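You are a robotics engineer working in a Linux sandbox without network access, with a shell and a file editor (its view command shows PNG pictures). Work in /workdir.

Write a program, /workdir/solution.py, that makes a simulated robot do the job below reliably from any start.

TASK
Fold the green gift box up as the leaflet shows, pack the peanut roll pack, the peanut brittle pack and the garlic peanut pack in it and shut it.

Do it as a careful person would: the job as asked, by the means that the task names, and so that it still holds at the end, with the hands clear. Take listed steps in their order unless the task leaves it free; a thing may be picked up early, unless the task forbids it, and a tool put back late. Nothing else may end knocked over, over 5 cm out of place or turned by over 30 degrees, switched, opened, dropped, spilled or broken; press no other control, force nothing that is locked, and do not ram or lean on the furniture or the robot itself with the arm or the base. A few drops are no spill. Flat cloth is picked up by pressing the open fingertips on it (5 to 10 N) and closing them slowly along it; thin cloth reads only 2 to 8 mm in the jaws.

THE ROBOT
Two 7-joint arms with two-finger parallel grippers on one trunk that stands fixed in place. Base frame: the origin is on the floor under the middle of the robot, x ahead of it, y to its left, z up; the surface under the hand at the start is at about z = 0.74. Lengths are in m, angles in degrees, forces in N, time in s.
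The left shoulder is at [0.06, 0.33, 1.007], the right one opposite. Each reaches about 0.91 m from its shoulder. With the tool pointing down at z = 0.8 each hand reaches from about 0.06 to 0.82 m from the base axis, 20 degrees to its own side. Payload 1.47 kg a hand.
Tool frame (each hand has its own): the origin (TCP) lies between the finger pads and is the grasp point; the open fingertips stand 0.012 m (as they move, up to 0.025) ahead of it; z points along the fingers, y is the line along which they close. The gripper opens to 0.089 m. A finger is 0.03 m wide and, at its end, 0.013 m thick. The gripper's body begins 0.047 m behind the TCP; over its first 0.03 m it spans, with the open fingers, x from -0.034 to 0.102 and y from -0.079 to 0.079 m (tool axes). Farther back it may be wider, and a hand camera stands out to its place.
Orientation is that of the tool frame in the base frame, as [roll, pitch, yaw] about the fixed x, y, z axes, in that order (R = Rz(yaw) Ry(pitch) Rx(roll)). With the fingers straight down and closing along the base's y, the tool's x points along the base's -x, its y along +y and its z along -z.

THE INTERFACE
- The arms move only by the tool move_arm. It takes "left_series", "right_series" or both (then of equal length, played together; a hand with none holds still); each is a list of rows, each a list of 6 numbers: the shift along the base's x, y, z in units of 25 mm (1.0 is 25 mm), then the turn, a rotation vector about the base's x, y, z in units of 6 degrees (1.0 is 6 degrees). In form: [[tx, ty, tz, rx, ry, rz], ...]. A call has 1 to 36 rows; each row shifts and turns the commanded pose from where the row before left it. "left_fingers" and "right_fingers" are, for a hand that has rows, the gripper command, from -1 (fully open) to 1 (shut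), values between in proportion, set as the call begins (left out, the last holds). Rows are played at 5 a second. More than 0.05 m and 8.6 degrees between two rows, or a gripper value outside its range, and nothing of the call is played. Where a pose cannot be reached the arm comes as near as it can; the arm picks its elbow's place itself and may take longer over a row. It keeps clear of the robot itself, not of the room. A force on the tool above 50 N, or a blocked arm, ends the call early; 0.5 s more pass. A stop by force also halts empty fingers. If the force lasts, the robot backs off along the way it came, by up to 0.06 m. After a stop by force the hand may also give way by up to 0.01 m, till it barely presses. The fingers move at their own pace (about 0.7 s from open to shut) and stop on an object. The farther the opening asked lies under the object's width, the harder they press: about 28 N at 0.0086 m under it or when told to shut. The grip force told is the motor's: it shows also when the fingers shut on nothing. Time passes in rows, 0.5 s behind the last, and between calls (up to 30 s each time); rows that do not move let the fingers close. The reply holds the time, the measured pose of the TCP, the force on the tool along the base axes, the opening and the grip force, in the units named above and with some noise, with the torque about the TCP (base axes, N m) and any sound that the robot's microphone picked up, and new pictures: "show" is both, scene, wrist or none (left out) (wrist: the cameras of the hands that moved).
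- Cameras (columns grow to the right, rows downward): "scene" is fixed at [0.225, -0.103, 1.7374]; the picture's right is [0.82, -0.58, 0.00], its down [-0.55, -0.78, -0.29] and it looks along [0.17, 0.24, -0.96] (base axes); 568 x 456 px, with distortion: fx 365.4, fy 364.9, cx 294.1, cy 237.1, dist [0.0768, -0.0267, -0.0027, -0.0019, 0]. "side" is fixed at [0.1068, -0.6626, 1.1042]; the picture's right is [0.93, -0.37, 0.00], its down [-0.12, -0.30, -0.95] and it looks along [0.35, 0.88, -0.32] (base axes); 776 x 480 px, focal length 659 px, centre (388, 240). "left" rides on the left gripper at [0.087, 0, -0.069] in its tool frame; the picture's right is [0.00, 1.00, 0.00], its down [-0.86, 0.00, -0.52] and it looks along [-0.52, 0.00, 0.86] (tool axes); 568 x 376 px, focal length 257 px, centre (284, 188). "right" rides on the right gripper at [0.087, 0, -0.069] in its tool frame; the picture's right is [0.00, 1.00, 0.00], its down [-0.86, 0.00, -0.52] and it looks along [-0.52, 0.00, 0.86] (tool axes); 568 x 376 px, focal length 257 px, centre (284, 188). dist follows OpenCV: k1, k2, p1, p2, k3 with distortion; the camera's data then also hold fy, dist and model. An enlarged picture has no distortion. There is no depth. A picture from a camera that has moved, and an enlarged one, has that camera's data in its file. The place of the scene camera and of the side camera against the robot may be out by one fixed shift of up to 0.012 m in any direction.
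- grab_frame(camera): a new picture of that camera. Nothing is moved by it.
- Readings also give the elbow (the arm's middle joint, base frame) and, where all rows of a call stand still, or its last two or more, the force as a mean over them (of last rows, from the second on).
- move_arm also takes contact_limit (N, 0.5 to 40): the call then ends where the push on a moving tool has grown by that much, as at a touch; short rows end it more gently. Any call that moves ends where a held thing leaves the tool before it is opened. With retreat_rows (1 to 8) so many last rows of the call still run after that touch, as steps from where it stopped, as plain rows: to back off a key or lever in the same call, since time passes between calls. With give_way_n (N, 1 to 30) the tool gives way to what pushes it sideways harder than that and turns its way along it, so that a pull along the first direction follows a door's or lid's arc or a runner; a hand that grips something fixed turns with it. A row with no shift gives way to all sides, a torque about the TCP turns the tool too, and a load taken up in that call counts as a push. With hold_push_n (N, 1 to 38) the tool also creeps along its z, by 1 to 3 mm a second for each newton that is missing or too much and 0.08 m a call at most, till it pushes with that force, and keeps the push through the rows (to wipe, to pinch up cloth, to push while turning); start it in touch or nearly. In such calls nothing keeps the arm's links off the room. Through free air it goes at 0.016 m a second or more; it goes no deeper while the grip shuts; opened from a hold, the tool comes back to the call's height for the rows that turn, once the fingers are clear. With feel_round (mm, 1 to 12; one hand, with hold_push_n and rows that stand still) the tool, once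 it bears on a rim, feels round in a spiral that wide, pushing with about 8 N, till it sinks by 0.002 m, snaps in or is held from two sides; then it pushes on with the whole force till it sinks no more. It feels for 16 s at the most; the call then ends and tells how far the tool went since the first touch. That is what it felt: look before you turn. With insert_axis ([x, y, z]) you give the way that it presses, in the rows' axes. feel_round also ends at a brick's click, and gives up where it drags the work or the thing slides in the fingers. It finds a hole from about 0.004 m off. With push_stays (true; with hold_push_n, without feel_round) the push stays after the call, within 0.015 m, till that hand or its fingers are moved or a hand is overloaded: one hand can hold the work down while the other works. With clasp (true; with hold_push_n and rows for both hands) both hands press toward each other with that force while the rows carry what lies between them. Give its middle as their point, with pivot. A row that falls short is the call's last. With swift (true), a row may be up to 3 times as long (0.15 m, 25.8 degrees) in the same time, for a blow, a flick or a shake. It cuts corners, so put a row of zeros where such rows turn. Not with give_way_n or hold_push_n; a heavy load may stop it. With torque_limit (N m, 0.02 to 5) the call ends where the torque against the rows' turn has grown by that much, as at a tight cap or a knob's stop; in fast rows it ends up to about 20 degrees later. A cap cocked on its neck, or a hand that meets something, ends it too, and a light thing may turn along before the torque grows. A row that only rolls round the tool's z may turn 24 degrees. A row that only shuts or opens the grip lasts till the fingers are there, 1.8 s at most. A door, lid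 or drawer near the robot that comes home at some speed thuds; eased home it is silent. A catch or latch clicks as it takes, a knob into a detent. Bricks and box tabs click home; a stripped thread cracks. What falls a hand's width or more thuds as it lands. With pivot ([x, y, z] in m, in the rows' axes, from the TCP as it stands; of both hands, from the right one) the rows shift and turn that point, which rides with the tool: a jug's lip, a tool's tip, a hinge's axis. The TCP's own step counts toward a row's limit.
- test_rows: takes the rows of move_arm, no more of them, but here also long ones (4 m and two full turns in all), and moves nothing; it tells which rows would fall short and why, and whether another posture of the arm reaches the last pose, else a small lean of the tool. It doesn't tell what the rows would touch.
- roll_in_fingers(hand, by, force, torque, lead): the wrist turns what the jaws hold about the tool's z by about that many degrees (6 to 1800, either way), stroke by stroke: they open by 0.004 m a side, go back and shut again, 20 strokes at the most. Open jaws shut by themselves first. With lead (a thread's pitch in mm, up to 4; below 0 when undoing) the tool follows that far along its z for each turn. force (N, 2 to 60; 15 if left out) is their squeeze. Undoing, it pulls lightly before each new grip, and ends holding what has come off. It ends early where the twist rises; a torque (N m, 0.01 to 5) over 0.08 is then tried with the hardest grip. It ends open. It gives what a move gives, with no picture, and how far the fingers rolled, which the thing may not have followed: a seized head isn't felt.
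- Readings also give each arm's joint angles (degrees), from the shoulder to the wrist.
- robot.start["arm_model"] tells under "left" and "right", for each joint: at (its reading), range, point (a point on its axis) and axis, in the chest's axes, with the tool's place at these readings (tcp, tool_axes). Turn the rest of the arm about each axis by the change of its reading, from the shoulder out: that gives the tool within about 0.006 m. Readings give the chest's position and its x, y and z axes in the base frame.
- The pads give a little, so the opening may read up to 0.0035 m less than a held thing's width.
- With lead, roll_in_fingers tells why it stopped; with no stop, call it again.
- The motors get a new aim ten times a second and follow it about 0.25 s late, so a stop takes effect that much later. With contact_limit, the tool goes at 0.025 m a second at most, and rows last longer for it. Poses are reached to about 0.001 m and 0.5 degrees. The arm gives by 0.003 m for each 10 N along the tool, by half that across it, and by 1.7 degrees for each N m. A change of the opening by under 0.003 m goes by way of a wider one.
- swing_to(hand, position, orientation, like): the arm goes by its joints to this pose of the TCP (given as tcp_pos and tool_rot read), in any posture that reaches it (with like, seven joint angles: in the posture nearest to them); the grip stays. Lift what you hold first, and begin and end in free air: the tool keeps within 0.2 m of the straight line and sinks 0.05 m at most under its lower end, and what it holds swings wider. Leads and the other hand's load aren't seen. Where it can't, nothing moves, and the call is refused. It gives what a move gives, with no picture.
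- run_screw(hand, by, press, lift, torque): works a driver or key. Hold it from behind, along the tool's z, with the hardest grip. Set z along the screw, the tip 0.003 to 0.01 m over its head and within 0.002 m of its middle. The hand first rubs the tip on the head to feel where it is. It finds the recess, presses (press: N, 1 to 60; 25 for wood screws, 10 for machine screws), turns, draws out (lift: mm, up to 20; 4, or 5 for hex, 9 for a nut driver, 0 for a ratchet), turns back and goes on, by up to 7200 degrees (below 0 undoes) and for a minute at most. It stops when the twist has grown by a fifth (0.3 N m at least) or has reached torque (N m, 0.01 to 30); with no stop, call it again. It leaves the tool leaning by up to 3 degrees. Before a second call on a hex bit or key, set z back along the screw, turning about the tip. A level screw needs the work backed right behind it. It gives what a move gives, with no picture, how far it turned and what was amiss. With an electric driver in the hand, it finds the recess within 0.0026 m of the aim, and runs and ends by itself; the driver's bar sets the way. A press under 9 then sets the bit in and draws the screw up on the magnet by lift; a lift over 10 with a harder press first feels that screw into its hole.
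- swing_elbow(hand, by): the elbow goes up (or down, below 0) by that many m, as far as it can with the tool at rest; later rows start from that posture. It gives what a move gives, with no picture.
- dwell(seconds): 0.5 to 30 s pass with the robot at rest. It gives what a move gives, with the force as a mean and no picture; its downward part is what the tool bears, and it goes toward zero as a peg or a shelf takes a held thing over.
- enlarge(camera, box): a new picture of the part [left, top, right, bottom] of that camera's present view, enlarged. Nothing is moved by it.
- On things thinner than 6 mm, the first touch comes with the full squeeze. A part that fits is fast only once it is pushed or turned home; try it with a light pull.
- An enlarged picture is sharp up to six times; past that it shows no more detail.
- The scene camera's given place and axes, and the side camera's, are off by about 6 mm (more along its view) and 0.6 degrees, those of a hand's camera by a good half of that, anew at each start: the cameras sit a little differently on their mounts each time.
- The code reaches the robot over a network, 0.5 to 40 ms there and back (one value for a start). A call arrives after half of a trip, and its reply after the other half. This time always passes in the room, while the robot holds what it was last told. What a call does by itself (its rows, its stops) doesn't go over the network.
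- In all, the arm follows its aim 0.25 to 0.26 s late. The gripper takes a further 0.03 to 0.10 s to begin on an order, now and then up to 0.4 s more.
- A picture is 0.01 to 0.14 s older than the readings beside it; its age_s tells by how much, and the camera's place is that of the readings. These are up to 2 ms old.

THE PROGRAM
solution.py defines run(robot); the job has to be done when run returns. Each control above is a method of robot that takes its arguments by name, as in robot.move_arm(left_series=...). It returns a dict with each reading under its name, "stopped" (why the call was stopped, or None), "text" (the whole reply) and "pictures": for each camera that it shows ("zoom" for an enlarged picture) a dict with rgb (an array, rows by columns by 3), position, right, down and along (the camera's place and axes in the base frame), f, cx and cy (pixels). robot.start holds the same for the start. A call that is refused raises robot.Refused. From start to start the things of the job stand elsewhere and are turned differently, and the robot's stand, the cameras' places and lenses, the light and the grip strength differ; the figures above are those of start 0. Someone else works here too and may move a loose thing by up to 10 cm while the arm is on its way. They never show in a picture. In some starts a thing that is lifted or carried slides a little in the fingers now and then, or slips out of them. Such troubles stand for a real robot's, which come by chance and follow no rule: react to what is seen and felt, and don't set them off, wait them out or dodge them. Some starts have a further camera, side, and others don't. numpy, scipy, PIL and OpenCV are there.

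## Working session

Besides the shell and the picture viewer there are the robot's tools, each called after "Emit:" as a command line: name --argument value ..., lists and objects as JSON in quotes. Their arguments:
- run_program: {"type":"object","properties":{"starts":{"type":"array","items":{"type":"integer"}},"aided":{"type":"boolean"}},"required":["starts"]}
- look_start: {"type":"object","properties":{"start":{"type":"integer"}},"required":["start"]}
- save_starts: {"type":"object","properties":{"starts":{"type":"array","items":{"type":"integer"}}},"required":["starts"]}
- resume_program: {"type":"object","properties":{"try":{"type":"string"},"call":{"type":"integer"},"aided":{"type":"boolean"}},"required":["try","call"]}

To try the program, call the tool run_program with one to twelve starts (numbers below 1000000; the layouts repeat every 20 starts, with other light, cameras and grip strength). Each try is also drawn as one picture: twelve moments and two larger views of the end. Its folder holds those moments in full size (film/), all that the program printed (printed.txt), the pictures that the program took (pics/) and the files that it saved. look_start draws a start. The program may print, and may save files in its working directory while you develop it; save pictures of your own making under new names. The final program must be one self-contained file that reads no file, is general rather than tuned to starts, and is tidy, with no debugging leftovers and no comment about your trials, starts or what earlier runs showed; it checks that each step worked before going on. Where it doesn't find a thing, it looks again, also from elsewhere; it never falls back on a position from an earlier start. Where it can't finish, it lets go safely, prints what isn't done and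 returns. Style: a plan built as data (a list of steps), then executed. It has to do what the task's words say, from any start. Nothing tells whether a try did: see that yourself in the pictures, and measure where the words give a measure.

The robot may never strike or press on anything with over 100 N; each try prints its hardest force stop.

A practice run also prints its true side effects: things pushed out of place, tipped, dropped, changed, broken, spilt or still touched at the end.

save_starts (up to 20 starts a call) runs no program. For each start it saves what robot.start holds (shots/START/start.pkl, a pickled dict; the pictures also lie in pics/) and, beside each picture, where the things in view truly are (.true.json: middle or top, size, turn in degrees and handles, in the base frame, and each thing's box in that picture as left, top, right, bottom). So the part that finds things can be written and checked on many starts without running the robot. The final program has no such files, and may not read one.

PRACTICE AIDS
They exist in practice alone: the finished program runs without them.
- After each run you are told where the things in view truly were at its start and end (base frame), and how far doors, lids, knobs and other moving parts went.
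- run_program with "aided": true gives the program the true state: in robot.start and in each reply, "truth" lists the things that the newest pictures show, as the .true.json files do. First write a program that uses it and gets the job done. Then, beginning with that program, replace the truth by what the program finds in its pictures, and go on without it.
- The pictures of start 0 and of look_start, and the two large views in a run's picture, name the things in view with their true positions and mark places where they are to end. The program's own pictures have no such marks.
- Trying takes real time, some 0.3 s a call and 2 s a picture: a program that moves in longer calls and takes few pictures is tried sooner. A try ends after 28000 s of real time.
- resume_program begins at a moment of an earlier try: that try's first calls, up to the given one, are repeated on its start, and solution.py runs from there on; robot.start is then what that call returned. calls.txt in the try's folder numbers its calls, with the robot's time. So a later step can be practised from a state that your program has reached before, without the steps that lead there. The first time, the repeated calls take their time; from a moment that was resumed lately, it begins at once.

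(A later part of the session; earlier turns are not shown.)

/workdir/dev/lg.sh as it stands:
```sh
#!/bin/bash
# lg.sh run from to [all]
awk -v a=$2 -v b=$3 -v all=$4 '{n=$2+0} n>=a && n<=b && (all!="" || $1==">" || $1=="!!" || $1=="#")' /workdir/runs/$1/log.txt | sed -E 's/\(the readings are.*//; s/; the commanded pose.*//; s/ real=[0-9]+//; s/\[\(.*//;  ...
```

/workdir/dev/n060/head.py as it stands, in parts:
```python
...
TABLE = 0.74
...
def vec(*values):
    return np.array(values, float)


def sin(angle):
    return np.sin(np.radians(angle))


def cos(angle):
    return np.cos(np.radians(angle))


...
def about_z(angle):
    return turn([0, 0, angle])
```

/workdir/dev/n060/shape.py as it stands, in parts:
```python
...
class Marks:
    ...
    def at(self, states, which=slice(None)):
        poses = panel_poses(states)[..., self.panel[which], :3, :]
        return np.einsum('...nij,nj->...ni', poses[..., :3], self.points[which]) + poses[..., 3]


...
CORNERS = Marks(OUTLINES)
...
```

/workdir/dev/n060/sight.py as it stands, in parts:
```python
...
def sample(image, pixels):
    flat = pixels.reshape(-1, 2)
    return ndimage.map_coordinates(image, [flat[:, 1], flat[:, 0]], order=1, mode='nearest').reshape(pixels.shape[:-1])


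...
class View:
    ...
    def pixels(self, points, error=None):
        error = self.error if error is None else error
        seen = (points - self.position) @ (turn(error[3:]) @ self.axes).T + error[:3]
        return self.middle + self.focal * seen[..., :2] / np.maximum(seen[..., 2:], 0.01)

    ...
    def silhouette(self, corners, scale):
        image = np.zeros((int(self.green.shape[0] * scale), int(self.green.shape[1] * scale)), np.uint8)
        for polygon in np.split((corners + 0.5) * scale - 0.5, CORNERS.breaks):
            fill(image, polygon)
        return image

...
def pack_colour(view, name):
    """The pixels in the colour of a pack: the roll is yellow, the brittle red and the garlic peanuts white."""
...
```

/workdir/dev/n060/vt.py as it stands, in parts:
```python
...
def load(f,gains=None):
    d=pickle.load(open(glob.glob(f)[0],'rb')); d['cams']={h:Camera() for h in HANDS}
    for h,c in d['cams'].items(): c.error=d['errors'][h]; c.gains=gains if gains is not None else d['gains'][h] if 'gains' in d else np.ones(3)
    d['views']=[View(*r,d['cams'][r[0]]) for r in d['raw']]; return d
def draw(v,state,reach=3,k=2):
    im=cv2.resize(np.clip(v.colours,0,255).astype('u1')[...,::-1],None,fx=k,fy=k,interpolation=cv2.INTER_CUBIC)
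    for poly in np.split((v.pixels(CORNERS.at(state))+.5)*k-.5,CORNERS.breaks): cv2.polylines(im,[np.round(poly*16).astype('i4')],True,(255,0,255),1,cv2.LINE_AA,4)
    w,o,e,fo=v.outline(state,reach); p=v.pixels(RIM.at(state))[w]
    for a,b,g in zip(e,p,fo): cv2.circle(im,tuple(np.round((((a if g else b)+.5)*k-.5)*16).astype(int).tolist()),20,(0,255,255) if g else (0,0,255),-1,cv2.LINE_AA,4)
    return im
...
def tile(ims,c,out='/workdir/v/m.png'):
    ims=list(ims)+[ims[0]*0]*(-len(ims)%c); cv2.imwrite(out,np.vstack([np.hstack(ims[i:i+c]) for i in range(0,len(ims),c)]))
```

View /workdir/v/m.png

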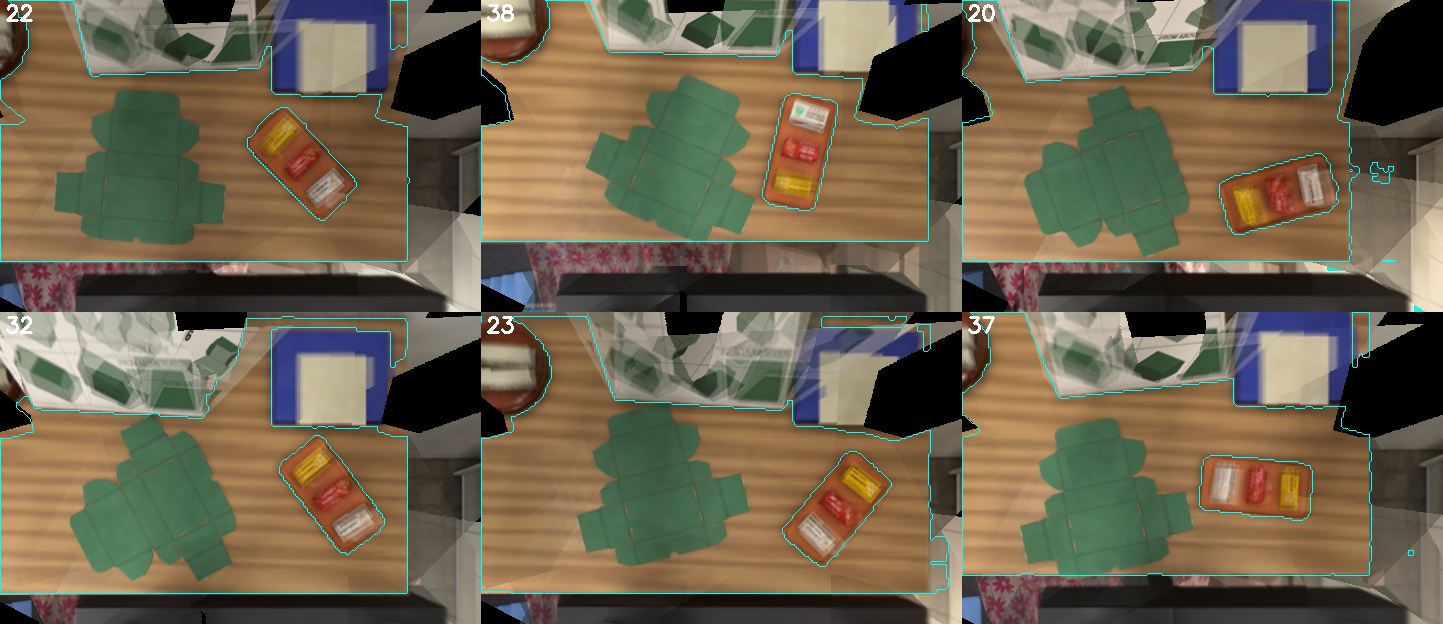

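```bash
cd /workdir; sed -i 's/n>=a && n<=b/$1!="held" \&\& n>=a \&\& n<=b/' dev/lg.sh; echo == 25; dev/lg.sh 060_start25 215 300 all; dev/lg.sh 060_start25 500 620 all| grep -v pack; echo == 32; dev/lg.sh 060_start32 550 670 all | grep -v pack;  echo == 33; dev/lg.sh 060_start33 225 300 all;  dev/lg.sh 060_start33 520 700 all| grep -v pack
```

```text
== 25
 > 227 look q0.79 [514 119 -89] moved [1.1 0.2] 0 F70 B66 L10 T10 LFE75 LBE81 LI46 RBE78 | E[0.7 -0.2] -0 T=6 
# 227 raise left outer wall t=460
  234 handle [0 -1 1] [0 -1 9] [-155 -16 30] [25 3 5] 1.9 50.5
  235 stood [-1 -1 -3] [-1 -1 10] [-93 -16 92] [25 3 6] 1.9 50.5
 > 247 look q0.90 [514 118 -89] moved [1.3 0.6] 0 F70 B67 L9 T10 LFE76 LBE79 LO41 LI33 RBE78 | E[1 0.4] 0 T=6 
# 247 stand right inner wall up t=494
 > 269 look q0.90 [515 115 -89] moved [2.7 0.7] -0 F69 B68 L7 T11 LFE77 LBE77 LO50 LI34 RBE79 RI48 | E[1.7 1.2] -0 L=10 T=6 
# 269 raise right outer wall t=538
 !! 277 row 1 (left hand): force on tool passed its limit at 50 N 
  277 halt [0 0 0] [0 0 0] [-15 3 4] [155 -19 30] 49.4 1.9 [-20 29 39 126 -13 28 -63] [-8 33 45 114 -33 46 55]
 = 279 LO=51 LBE=79 RI=80 LFE=75 RT=8 RFE=86 F=68 RBE=76 B=66 (array([0.3, -1.2]), 0)
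 > 292 look q0.86 [517 120 -90] moved [-4.9 2.1] -1 F68 B68 L8 T5 LFE78 LBE78 LO57 LI23 RBE78 RI45 | E[0.7 1.2] -0 LO=50 LI=30 
# 292 raise right outer wall t=578
  300 handle [-2 -2 14] [0 1 0] [-15 4 3] [155 -16 30] 51.4 2.1
 > 504 look q0.85 [480 49 -85] moved [-0 0.1] -0 F86 B83 T19 LW4 RW9 | E[0.4 0.1] 0 L=2 T=6 LW=-1 RW=1 
# 504 fold right lid wing t=930
  512 wing [-2 0 10] [1 0 0] [-30 59 149] [60 31 118] 2.5 0.4
 > 522 look q0.82 [479 48 -85] moved [0.5 -1.1] -1 F85 B85 RW91 | E[0.1 0.1] 1 
# 522 fold left lid wing t=978
  531 wing [0 0 -1] [1 0 5] [-57 27 117] [30 61 150] 0.2 1.8
 > 542 look q0.83 [479 49 -85] moved [-1 0.4] 0 F85 B85 LW90 RW92 | E[0 0.4] -0 
# 542 fold tuck flap t=1036
  548 tuck turned [-1 5 4] [2 -3 1] [-41 125 120] [91 -21 30] 2.0 6.7
 = 550 RI=94 RT=87 LW=88 F=84 B=84 L=-52 T=128 RW=92 (array([-0.2, -2.4]), 0)
 > 560 look q0.80 [478 50 -85] moved [-1.4 -1.6] 0 F86 B84 L-19 T33 LW89 RW92 | E[-0.3 -0.3] 0 T=67 
# 560 fold tuck flap t=1066
  566 tuck turned [1 -2 1] [0 1 1] [-40 122 116] [89 -19 31] 2.1 6.8
 = 568 RI=94 RT=87 LW=88 F=84 B=83 L=-58 T=132 (array([-1.6, 1.5]), 0)
 > 578 look q0.83 [476 51 -84] moved [-1.2 -1.1] 0 F86 B83 L-23 T39 LW89 RW93 | E[0.6 -0.6] -0 T=75 
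# 578 fold tuck flap t=1097
  584 tuck turned [1 0 1] [0 0 1] [-41 122 115] [91 -20 35] 2.1 6.7
 = 586 RI=95 RT=86 LW=88 F=84 B=83 L=-58 T=133 (array([0.3, -0.5]), 0)
 > 596 look q0.82 [475 51 -84] moved [0.4 -1.2] 1 F85 B85 L-24 T36 LW89 RW93 | E[0.1 -0.7] 0 T=76 
# 596 fold tuck flap t=1129
  602 tuck turned [-1 1 3] [1 -1 -1] [-40 122 115] [93 -21 34] 0.0 6.9
 = 604 RI=95 RT=86 LW=88 F=84 B=86 L=-57 T=157 RW=92 (array([0.8, -0.4]), 1)
 > 614 look q0.82 [475 50 -83] moved [1.1 -0 ] 0 F85 B85 L-25 T37 LW89 RW93 | E[0.2 -0.6] 1 T=87 
== 32
  551 seated [-1 -1 1] [0 0 0] [-291 -2 279] [-1 3 9] 89.0 39.8
 > 560 look q0.94 [461 69 -85] moved [0.1 0 ] -0 F90 B84 T11 | E[-0.3 -0.8] 0 T=6 
# 560 fold right lid wing t=1016
  568 wing [-1 0 8] [-1 -1 0] [-30 60 149] [59 31 117] 4.0 0.0
 > 578 look q0.92 [458 70 -86] moved [-1.4 -2.6] -1 F91 B84 RW92 | E[-0.4 -0.6] -0 
# 578 fold left lid wing t=1064
  587 wing [-1 0 0] [1 0 8] [-59 30 117] [30 61 150] 0.0 4.0
 > 598 look q0.89 [456 69 -85] moved [1.5 -2.6] 1 F91 B84 LW91 RW92 | E[-0.7 -0.1] 0 
# 598 fold tuck flap t=1120
 !! 603 left hand out of reach, approached as far as arm can: row 12 (row 12: arm would meet other arm; short by 0.004 m and 2.0 degrees)
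 !! 604 left hand out of reach, approached as far as arm can: row 1 (row 1: arm would meet other arm; short by 0.003 m and 1.0 degrees)
  604 tuck turned [1 0 3] [0 0 0] [-40 120 141] [91 -19 35] 2.2 6.9
 = 606 B=83 L=-41 RW=92 T=103 LW=90 RT=86 RI=95 F=89 (array([0.8, 1.1]), 0)
 > 615 look q0.89 [455 69 -85] moved [-0.4 -0.8] 0 F91 B86 L-16 T48 LW91 RW93 | E[-0.1 -0.9] -1 
# 615 fold tuck flap t=1144
 !! 620 left hand out of reach, approached as far as arm can: row 7 (row 7: arm would meet other arm; short by 0.006 m and 3.0 degrees)
 !! 621 left hand out of reach, approached as far as arm can: row 2 (row 2: arm would meet other arm; short by 0.003 m and 1.0 degrees)
  621 tuck turned [1 2 2] [-1 0 2] [-40 117 143] [91 -21 34] 1.8 6.8
 = 623 B=84 L=-38 RW=92 T=101 LW=90 RT=86 RI=94 F=89 (array([0.1, 0.9]), 1)
 > 632 look q0.88 [454 69 -84] moved [0.2 -0.7] 0 F91 B88 L-19 T51 LW91 RW90 | E[0.1 -1.6] -0 L=-15 
# 632 fold tuck flap t=1167
 !! 637 left hand out of reach, approached as far as arm can: row 7 (row 7: arm would meet other arm; short by 0.01 m and 4.0 degrees)
 !! 638 left hand out of reach, approached as far as arm can: row 2 (row 2: arm would meet other arm; short by 0.003 m and 1.0 degrees)
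  638 tuck turned [-1 1 4] [1 0 -1] [-40 113 146] [90 -20 34] 2.4 6.8
 = 640 B=85 L=-38 RW=92 T=99 LW=90 RT=86 RI=95 F=89 (array([-1.2, 0.7]), 0)
 > 649 look q0.89 [454 70 -84] moved [-1.5 -0.8] 0 F91 B89 L-20 T51 LW92 RW94 | E[-0.3 -1.5] 0 L=-17 
# 649 fold tuck flap t=1190
 !! 654 left hand out of reach, approached as far as arm can: row 7 (row 7: arm would meet other arm; short by 0.008 m and 4.0 degrees)
 !! 655 left hand out of reach, approached as far as arm can: row 1 (row 1: arm would meet other arm; short by 0.003 m and 1.0 degrees)
  655 tuck turned [1 1 4] [0 -1 0] [-41 113 145] [91 -21 34] 1.9 6.6
 = 657 B=86 L=-40 RW=92 T=100 LW=90 RT=86 RI=95 F=88 (array([0.2, 0.5]), 0)
 > 666 look q0.90 [453 71 -83] moved [-0.4 -0 ] 0 F91 B89 L-20 T52 LW91 RW94 | E[-0.6 -0.5] -0 L=-17 
== 33
  227 handle [0 1 0] [3 -2 10] [-155 -17 30] [27 2 5] 2.3 50.8
  228 stood [-1 0 -3] [2 -2 10] [-94 -17 92] [26 2 6] 2.3 50.8
 > 240 look q0.71 [536 74 -88] moved [-1.2 0.7] -0 F72 B67 T-21 LFE76 LBE78 LO40 LI34 LW5 RFE84 RBE78 | E[-0 0.4] 0 T=6 LW=0 
# 240 stand right inner wall up t=484
  249 halt [-11 -5 9] [12 -3 10] [-109 0 0] [226 1 0] 0.0 0.0 [-8 27 26 121 -23 38 127] [-28 43 54 113 -49 51 -38]
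 = 251 B=67 LI=44 LFE=97 LBE=96 F=69 LO=93 LT=4 (array([0.1, 0.6]), 0)
 > 265 look q0.71 [537 74 -88] moved [0.2 0.4] -0 F71 B67 T-21 LFE78 LBE77 LO51 LI34 LW5 RFE83 RBE78 | E[0.1 -0.2] 0 T=6 LW=0 
# 265 stand right inner wall up t=528
 > 289 look q0.72 [536 72 -88] moved [2.2 -1.1] -0 F71 B67 T-21 LFE78 LBE76 LO51 LI33 LW7 RFE83 RBE79 RI48 | E[0.4 0.8] -0 T=6 LW=0 
# 289 raise right outer wall t=574
  297 handle [-2 -2 12] [-1 1 0] [-14 2 3] [154 -18 30] 50.8 1.9
  298 stood [-1 -2 13] [0 1 -4] [-13 2 4] [94 -18 91] 50.8 1.9
  523 wing [-1 0 0] [2 0 6] [-61 28 118] [30 58 149] 0.2 3.6
 > 534 look q0.88 [516 20 -85] moved [0.9 -2.3] 1 F90 B85 LW91 RW94 | E[-0.1 0.6] -0 
# 534 fold tuck flap t=1024
  540 tuck turned [-1 5 4] [1 -2 0] [-41 125 119] [90 -21 33] 1.8 7.1
 = 542 RI=94 RW=93 RT=86 L=-53 B=84 F=88 LW=90 T=128 (array([-2 , -2.4]), 0)
 > 552 look q0.91 [514 22 -85] moved [-2.4 -1.2] 0 F90 B84 L-18 T71 LW90 RW-18 | E[-0.5 -0.8] -0 RW=93 
# 552 fold right lid wing t=1052
  560 wing [-4 2 1] [3 -3 2] [-32 61 146] [61 29 119] 3.3 0.1
 > 570 look q0.92 [458 14 -86] moved [3.7 -56.8] -1 F90 B86 L-29 T56 LW91 RW105 | E[0.1 -0.1] 0 
# 570 shut lid t=1102
  575 lid caught [0 0 0] [0 0 0] [-20 61 174] [92 -19 35] 43.6 6.9
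 = 577 RI=95 RW=104 RT=86 L=-6 B=85 F=88 LW=90 T=86 (array([0.9, -0 ]), 0)
  579 lid held [1 1 1] [0 0 -1] [-19 14 137] [92 -19 35] 39.5 6.9
 = 581 RI=95 RW=103 RT=86 L=22 F=88 LW=90 T=106 LT=87 (array([0.9, -0 ]), 0)
  584 lid [0 0 1] [-1 0 0] [-19 -13 99] [191 -43 150] 40.3 30.3
 = 586 RW=103 L=52 B=85 LI=92 F=88 LW=90 T=113 LT=87 (array([0.9, -0 ]), 0)
  587 lid [1 -1 2] [0 1 0] [-19 -18 79] [191 -43 150] 40.3 30.3
 = 589 RW=103 L=68 B=85 LI=92 F=88 LW=90 T=109 LT=87 (array([1.1, 3 ]), 0)
  590 lid [0 0 1] [0 1 -1] [-19 -23 74] [191 -43 150] 40.3 30.3
 = 592 RW=103 L=74 B=85 LI=92 F=88 LW=90 T=102 LT=87 (array([1., 2]), 0)
  596 lid home [0 0 2] [-1 0 0] [-20 -47 64] [191 -43 150] 74.0 30.3
 = 598 RW=104 L=81 B=86 LI=92 F=88 LW=90 T=94 LT=87 (array([0.4, -7 ]), 1)
  598 halt [0 0 2] [-1 0 0] [-20 -47 64] [191 -43 150] 74.0 30.3 [92 15 -51 130 16 40 124] [-81 60 115 149 -73 69 -108]
 = 600 RW=104 L=81 B=86 LI=92 F=88 LW=90 T=94 LT=87 (array([0.4, -7 ]), 1)
 > 622 look q0.34 [462 52 -84] moved [-38.1 6.5] 1 F90 B86 L145 T56 LW85 RW99 | E[-0.7 -13.3] -0 L=47 T=70 LW=90 RW=103 
 > 628 again q0.90 [474 54 -84] moved [-38.8 19.3] 2 F90 B84 L47 T70 LW92 RW105 | E[-1 -0.6] -0 
# 628 shut lid t=1176
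  634 lid caught [0 0 0] [1 0 1] [-22 -1 135] [92 -20 33] 43.9 1.3
 = 636 RI=91 RW=103 RT=88 L=47 F=88 LW=90 T=70 LT=87 (array([-13.1, 49.2]), 11)
  638 lid held [0 0 0] [0 1 1] [-21 14 136] [92 -20 33] 40.1 1.3
 = 640 RI=91 RW=103 RT=88 L=47 F=88 LW=90 T=70 LT=87 (array([-13.1, 49.2]), 11)
  643 lid [0 0 0] [-1 1 0] [-20 -11 98] [191 -43 149] 40.1 30.2
 = 645 RW=103 RT=88 L=68 LI=92 F=88 LW=90 T=70 LT=87 (array([-13 , 50.2]), 11)
  646 lid [1 -1 0] [0 0 0] [-21 -18 78] [191 -43 149] 40.1 30.2
 = 648 RW=103 RT=88 L=79 LI=92 F=88 LW=90 T=70 LT=87 (array([-13 , 50.2]), 11)
  649 lid [0 -1 1] [-1 0 0] [-21 -22 73] [191 -43 149] 40.1 30.2
 = 651 RW=103 RT=88 L=82 LI=92 F=88 LW=90 T=70 LT=87 (array([-13 , 50.2]), 11)
  655 halt [0 0 0] [0 0 0] [-21 -53 42] [191 -43 149] 74.0 30.2 [-2 14 38 133 -14 37 142] [-74 49 110 143 -70 61 -108]
 = 657 RW=103 RT=88 L=74 LI=92 F=88 LW=90 T=83 LT=87 (array([-12.8, 62.3]), 5)
 > 679 look q0.76 [535 73 -79] moved [-13 61.9] 5 F90 B87 L26 T68 LW93 RW105 | E[-0.2 -0.3] -0 L=29 T=63 LW=90 
# 679 move box for lid t=1248
 > 694 look q0.88 [571 96 -59] moved [-37.8 94.6] 26 F90 B83 L41 T68 LW91 RW105 | E[-0.8 0.4] -0 
# 694 move box for lid t=1271
```

```bash
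cd /workdir; cat > /tmp/t.py <<'E'
exec(open('/workdir/dev/n/vt.py').read())
ims=[]
for f in ('25/k560','33/k552','33/k240'):
    d=load(f'/workdir/runs/060_start{f}*')
    for v in d['views']: ims.append(draw(v,d['state'],k=1))
d=load('/workdir/runs/060_start20/k422*')
for v in d['views']:
    im=np.clip(v.colours,0,255).astype('u1')[...,::-1].copy(); m=pack_colour(v,'roll'); im[(m>0)^ndimage.binary_erosion(m>0)]=(255,0,255); ims.append(im)
ims.append(cv2.resize(cv2.imread(glob.glob('/workdir/runs/060_start33/p596*')[0]),(568,376)))
tile(ims,3)
E
python3 /tmp/t.py
```

```text
(no output)
```

View /workdir/v/m.png

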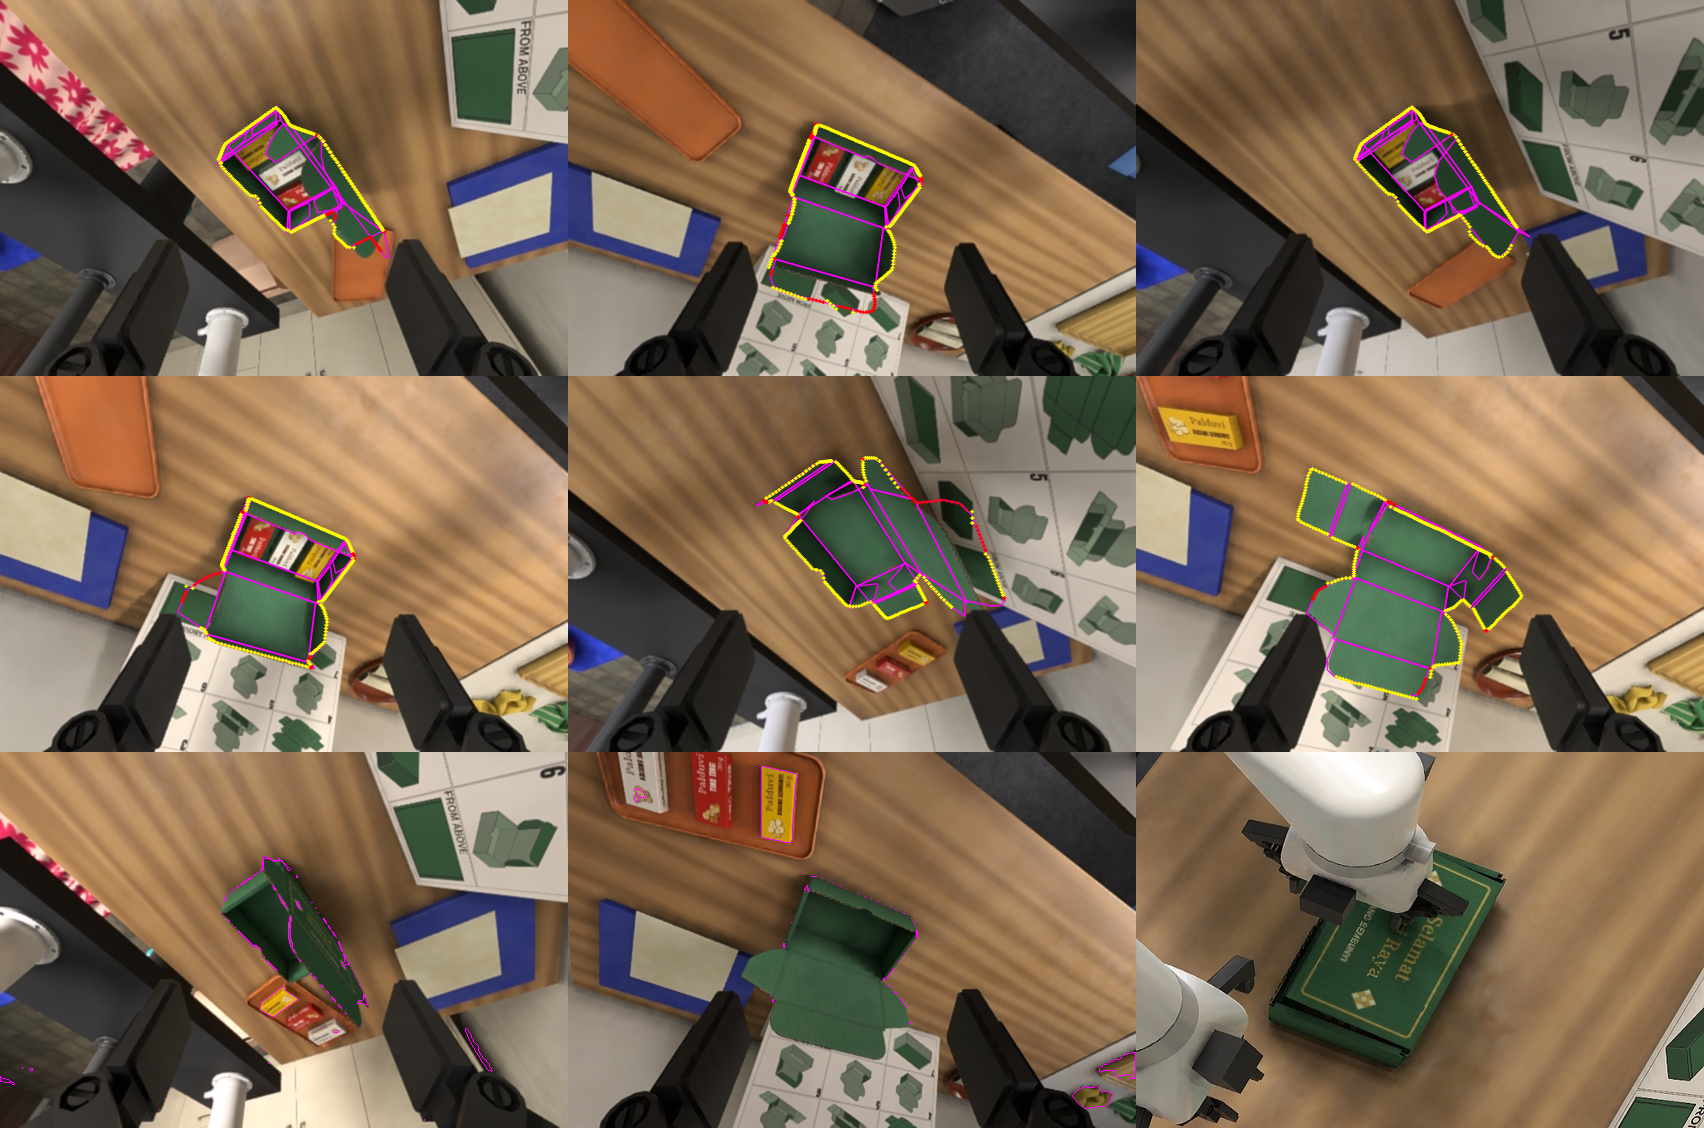

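```bash
cd /workdir; cat > /tmp/t.py <<'E'
import pickle,glob,numpy as np
for s in (22,37,21,20,34,39,33):
  out=[]
  for f in sorted(glob.glob(f'/workdir/runs/060_start{s}/k*.pk2'))[:14]:
    d=pickle.load(open(f,'rb')); t=d['older'].get('snack tray'); 
    if t:
        x=(t['centre'][:2],t['yaw'])
        if not out or out[-1][1]!=x: out.append((f.split('/')[-1][:14],x,np.round(d.get('state',d['seen'])[:3],3).tolist()))
  print(s,out, d['older'].get('gift box leaflet'))
E
python3 /tmp/t.py; grep -h "^ *[.] .*lid home" runs/060_start*/log.txt | cut -c1-100; grep -h -A2 "lid caught" runs/060_start{21,23,28,34,37,39}/log.txt | grep "=" | cut -c1-100;  for s in 20 21 23 28 34 37 39; do grep -B1 "shut the lid" runs/060_start$s/log.txt | head -1 | cut -c1-150; tail -1 runs/060_start$s/log.txt | cut -c1-250; done
```

```text
22 [('k021_survey.pk', ([0.492, -0.099], 134.0), [0.406, 0.302, -94.394]), ('k055_moveboxto', ([0.493, -0.1], 133.0), [0.459, 0.19, -39.787]), ('k230_standleft', ([0.464, -0.103], 144.0), [0.493, 0.267, -91.293]), ('k247_standleft', ([0.466, -0.102], 143.0), [0.493, 0.267, -91.285]), ('k264_standleft', ([0.467, -0.1], 143.0), [0.493, 0.267, -91.273]), ('k281_standleft', ([0.468, -0.099], 143.0), [0.493, 0.267, -91.292])] {'name': 'gift box leaflet', 'centre': [0.825, 0.217, 0.873], 'size': [0.42, 0.193, 0.265], 'yaw': -89.0, 'tilt': 0, 'foot_top_z': [0.74, 1.005], 'n': 94}
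37 [('k021_survey.pk', ([0.463, -0.079], -5.0), [0.362, 0.289, -78.268]), ('k065_moveboxto', ([0.464, -0.078], -6.0), [0.363, 0.288, -78.142]), ('k102_moveboxto', ([0.466, -0.079], -7.0), [0.438, 0.222, -40.172])] {'name': 'gift box leaflet', 'centre': [0.81, 0.205, 0.873], 'size': [0.42, 0.193, 0.265], 'yaw': -85.0, 'tilt': 0, 'foot_top_z': [0.74, 1.005], 'n': 191}
21 [('k021_survey.pk', ([0.381, -0.184], -23.0), [0.328, 0.212, -108.954]), ('k081_raisefron', ([0.381, -0.185], -23.0), [0.431, 0.112, -34.745])] {'name': 'gift box leaflet', 'centre': [0.776, 0.303, 0.873], 'size': [0.42, 0.193, 0.265], 'yaw': -83.0, 'tilt': 0, 'foot_top_z': [0.74, 1.005], 'n': 239}
20 [('k021_survey.pk', ([0.417, -0.134], -164.0), [0.472, 0.223, 19.422])] {'name': 'gift box leaflet', 'centre': [0.81, 0.287, 0.873], 'size': [0.42, 0.193, 0.265], 'yaw': -86.0, 'tilt': 0, 'foot_top_z': [0.74, 1.005], 'n': 155}
34 [('k021_survey.pk', ([0.427, -0.14], -28.0), [0.394, 0.303, -46.101])] {'name': 'gift box leaflet', 'centre': [0.812, 0.291, 0.873], 'size': [0.42, 0.193, 0.265], 'yaw': -94.0, 'tilt': 0, 'foot_top_z': [0.74, 1.005], 'n': 132}
39 [('k021_survey.pk', ([0.476, -0.105], -19.0), [0.453, 0.217, -34.725])] {'name': 'gift box leaflet', 'centre': [0.823, 0.362, 0.873], 'size': [0.42, 0.193, 0.265], 'yaw': -88.0, 'tilt': 0, 'foot_top_z': [0.74, 1.005], 'n': 89}
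33 [('k021_survey.pk', ([0.435, -0.304], 111.0), [0.381, -0.004, -121.411])] {'name': 'gift box leaflet', 'centre': [0.772, 0.068, 0.873], 'size': [0.42, 0.193, 0.265], 'yaw': -88.0, 'tilt': 0, 'foot_top_z': [0.74, 1.005], 'n': 291}
   . 576 lid home [0 0 2] [1 1 0] [-20 -51  49] [191 -44 151] 74.4 29.9
   . 585 lid home [-1 -1  3] [ 0 -1  1] [-19 -51  49] [192 -42 151] 74.1 29.8
   . 555 lid home [0 0 2] [-1 -1  0] [-20 -51  49] [191 -45 148] 74.1 29.8
   . 551 lid home [ 0 -1  2] [-1  0 -1] [-19 -53  49] [191 -43 148] 74.6 29.7
   . 596 lid home [0 0 2] [-1  0  0] [-20 -47  64] [191 -43 150] 74.0 30.3
   . 565 lid home [0 0 2] [0 0 1] [-19 -51  49] [191 -43 150] 73.9 30.0
   . 581 lid home [0 0 1] [0 1 0] [  0 -30  56] [284 -63 315] 0.2 88.9
   . 634 lid home [0 0 1] [1 1 1] [-19 -52  49] [192 -44 152] 74.4 30.0
   . 570 lid home [-1 -1  4] [-1  1  1] [-20 -50  49] [191 -44 151] 75.1 30.1
   = 566 LW=90 B=85 F=88 RW=90 RI=93 RT=87 T=89 (array([ 1. , -0.5]), 0)
   = 536 LW=87 B=85 L=-4 F=90 RI=95 RT=86 T=92 RW=89 (array([ 0.3, -1.4]), 0)
   = 532 LW=89 B=87 L=-5 F=90 T=90 RW=88 RT=85 RI=95 (array([0.1, 0.5]), 0)
   = 546 B=86 F=85 L=-4 RI=95 RT=85 RW=89 T=89 LW=92 (array([-0.7, -0.2]), 0)
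   = 615 RI=95 RT=86 B=87 L=-5 LW=89 F=90 RW=86 T=89 (array([-1.5,  0.9]), 0)
   = 551 B=86 LW=91 L=-6 F=88 T=93 RW=92 RT=85 RI=95 (array([-0.3,  0.3]), 0)
 > 550 look q0.95 [509. 119. -85.] moved [ 0.2 -1.5] -0 F89 B84 L-19 T70 LW89 RW88 |  E[ 0.1 -1.5] 0 T=67 [('b', [61, 0, 12], 91, 0), ('p', [0, -3, 12
 > 588 look q0.96 [500. 120. -82.] moved [-2.3 -8.5] 3 F89 B85 L93 T88 LW88 RW88 |  E[-0.4 -1.1] 0 L=97 T=82 [('b', [62, -1, 12], 90, 0), ('p', [0, -3, 12], 89, 0)]
 > 559 look q0.94 [483. 111. -79.] moved [-2.3 -2.1] 1 F90 B87 L-22 T68 LW94 RW90 |  E[-2.   0.7] -0 L=-19 T=65 LW=90 [('r', [-59, 1, 12], 88, 0), ('b
 > 597 look q0.93 [476. 109. -78.] moved [ 1.1 -7.7] 2 F91 B96 L88 T91 LW88 RW88 |  E[-1.6  0.2] 0 F=88 B=85 L=97 T=81 [('r', [-60, 1, 12], 89, 0), ('b', [62, -2, 12], 91, 0), ('p', [1, -1, 12], 91, 0)]
 > 529 look q0.87 [495.  16. -85.] moved [ 0.5 -1.3] 0 F92 B85 L-20 T71 LW88 RW90 |  E[0.6 0.3] 0  [('r', [-60, 4, 12], 90, 0), ('b', [60, 0, 12], 90,
 > 567 look q0.83 [486.  16. -84.] moved [-0.4 -9. ] 1 F93 B85 L94 T88 LW88 RW88 |  E[1.1 1.2] -0 T=82 [('r', [-61, 4, 12], 89, 0), ('b', [60, 1, 12], 89, 0), ('p', [-2, -6, 12], 89, 0)]
 > 525 look q0.94 [483.  49. -84.] moved [-0.2 -2.6] 1 F93 B87 L-21 T71 LW90 RW89 |  E[-0.2 -1.5] 1  [('r', [-60, 6, 12], 90, 0), ('b', [59, 1, 12], 9
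 > 563 look q0.95 [475.  48. -83.] moved [ 0.1 -8. ] 2 F93 B86 L91 T88 LW88 RW88 |  E[-0.4 -1.4] 0 L=95 T=84 [('r', [-60, 6, 12], 91, 0), ('b', [61, 2, 12], 91, 0), ('p', [-2, 2, 12], 90, 0)]
 > 539 look q0.94 [514. 120. -84.] moved [-0.8 -1.3] 1 F88 B86 L-20 T69 LW94 RW89 |  E[-0.3  0.4] -0  [('r', [-59, 4, 12], 89, 0), ('b', [59, 0, 12], 
 > 593 look q0.89 [506. 120. -84.] moved [0.1 0.3] -0 F88 B86 L92 T88 LW88 RW88 |  E[-0.3  0.4] 0 L=96 T=83 LW=92 [('r', [-59, 3, 12], 89, 0), ('b', [59, 0, 12], 92, 0), ('p', [-1, 2, 12], 89, 0)]
 > 608 look q0.90 [500. 179. -84.] moved [ 1.5 -0.7] 0 F91 B87 L-20 T72 LW91 RW97 |  E[ 0.5 -0.8] -0 T=68 RW=86 [('r', [-61, 3, 12], 90, 0), ('b', [59
 > 646 look q0.91 [492. 179. -83.] moved [-0.5 -7.8] 1 F92 B98 L88 T92 LW88 RW88 |  E[ 0.8 -0.6] -0 B=87 L=95 T=84 [('r', [-61, 4, 12], 90, 0), ('b', [59, 6, 12], 90, 0), ('p', [-1, 4, 12], 90, 0)]
 > 544 look q0.90 [452. 140. -81.] moved [-0.1 -1.6] -0 F91 B88 L-23 T70 LW93 RW91 |  E[-0.7 -0.2] -1  [('r', [-61, -3, 12], 90, 0), ('b', [59, -2, 12
 > 583 look q0.91 [445. 139. -80.] moved [-0.6 -7. ] 1 F92 B97 L91 T90 LW88 RW88 |  E[-0.2 -0.2] 0 F=88 B=87 L=96 T=83 LW=91 [('r', [-62, -2, 12], 90, 0), ('b', [59, -2, 12], 90, 0), ('p', [-1, 3, 12], 90, 0)]
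```

```bash
cd /workdir; cat > /tmp/t.py <<'E'
exec(open('/workdir/dev/n/vt.py').read())
U,V=np.meshgrid(np.arange(-.35,.35,.01),np.arange(.01,.33,.01))
def pts(x,yaw,lean,U=U,V=V):
    return vec(x,.2,TABLE)+np.stack([V*sin(lean),U,V*cos(lean)],-1)@about_z(yaw).T
def greens(views,P):
    out=[]
    for v in views:
        px=v.pixels(P); out.append(sample(v.green,px)*sample(v.clear,px))
    return np.array(out)
ims=[]
for s in (20,25,33,28):
    d=load(f'/workdir/runs/060_start{s}/k*survey*'); views=d['views']
    for v in views: v.green=v.green*(1-cv2.dilate(v.silhouette(v.pixels(CORNERS.at(d['seen'])),1),np.ones((5,5))))
    def score(p):
        g=greens(views,pts(*p)); return -(g.sum(0)**2-(g**2).sum(0)).sum()/(g.sum()+50)
    t=time.time(); c=[(x,y,35) for x in np.arange(.6,.9,.01) for y in range(-12,13,3)]; sc=[score(p) for p in c]; p=c[np.argmin(sc)]
    r=optimize.minimize(score,p,method='Nelder-Mead',options=dict(initial_simplex=p+np.r_[np.zeros((1,3)),np.diag([.01,3,4])],xatol=.05,fatol=.002))
    L=pickle.load(open(sorted(glob.glob(f'/workdir/runs/060_start{s}/k*'))[-1],'rb'))['older']['gift box leaflet']
    print(s,p,np.sort(sc)[[0,1,5,20]],r.x,r.fun,time.time()-t,L['centre'],L['yaw'])
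    P=pts(*r.x,*np.meshgrid(np.arange(.35,-.35,-.002),np.arange(.33,0,-.002))); g=greens(views,P); n=np.array([sample(v.clear,v.pixels(P)) for v in views]); print(n.mean((1,2)))
    ims+= [(255*np.stack([g[0],g[1],g[5]],-1)).astype('u1'),(255*np.stack([g[4],g[2],g[3]],-1)).astype('u1')]
tile(ims,4)
E
python3 /tmp/t.py
```

```text
20 (np.float64(0.7100000000000001), 6, 35) [-1.5  -1.47 -1.44 -1.37] [ 0.72  6.13 31.6 ] -1.5043808221817017 0.7254307270050049 [0.81, 0.287, 0.873] -86.0
[0.43 0.29 0.   0.   0.31 0.45]
25 (np.float64(0.7600000000000001), -3, 35) [-1.1  -1.1  -1.05 -0.99] [ 0.75 -4.14 37.89] -1.1355587244033813 0.8123316764831543 [0.859, 0.185, 0.873] -95.0
[0.4  0.3  0.   0.   0.19 0.44]
33 (np.float64(0.65), 6, 35) [-1.95 -1.93 -1.88 -1.81] [ 0.65  5.26 34.92] -1.9857436418533325 0.5620405673980713 [0.772, 0.068, 0.873] -88.0
[0.52 0.36 0.   0.   0.15 0.46]
28 (np.float64(0.8000000000000002), 6, 35) [-0.96 -0.94 -0.89 -0.78] [ 0.8   6.11 29.81] -1.028313159942627 1.0022459030151367 [0.911, 0.127, 0.873] -85.0
[0.35 0.23 0.   0.   0.21 0.42]
```

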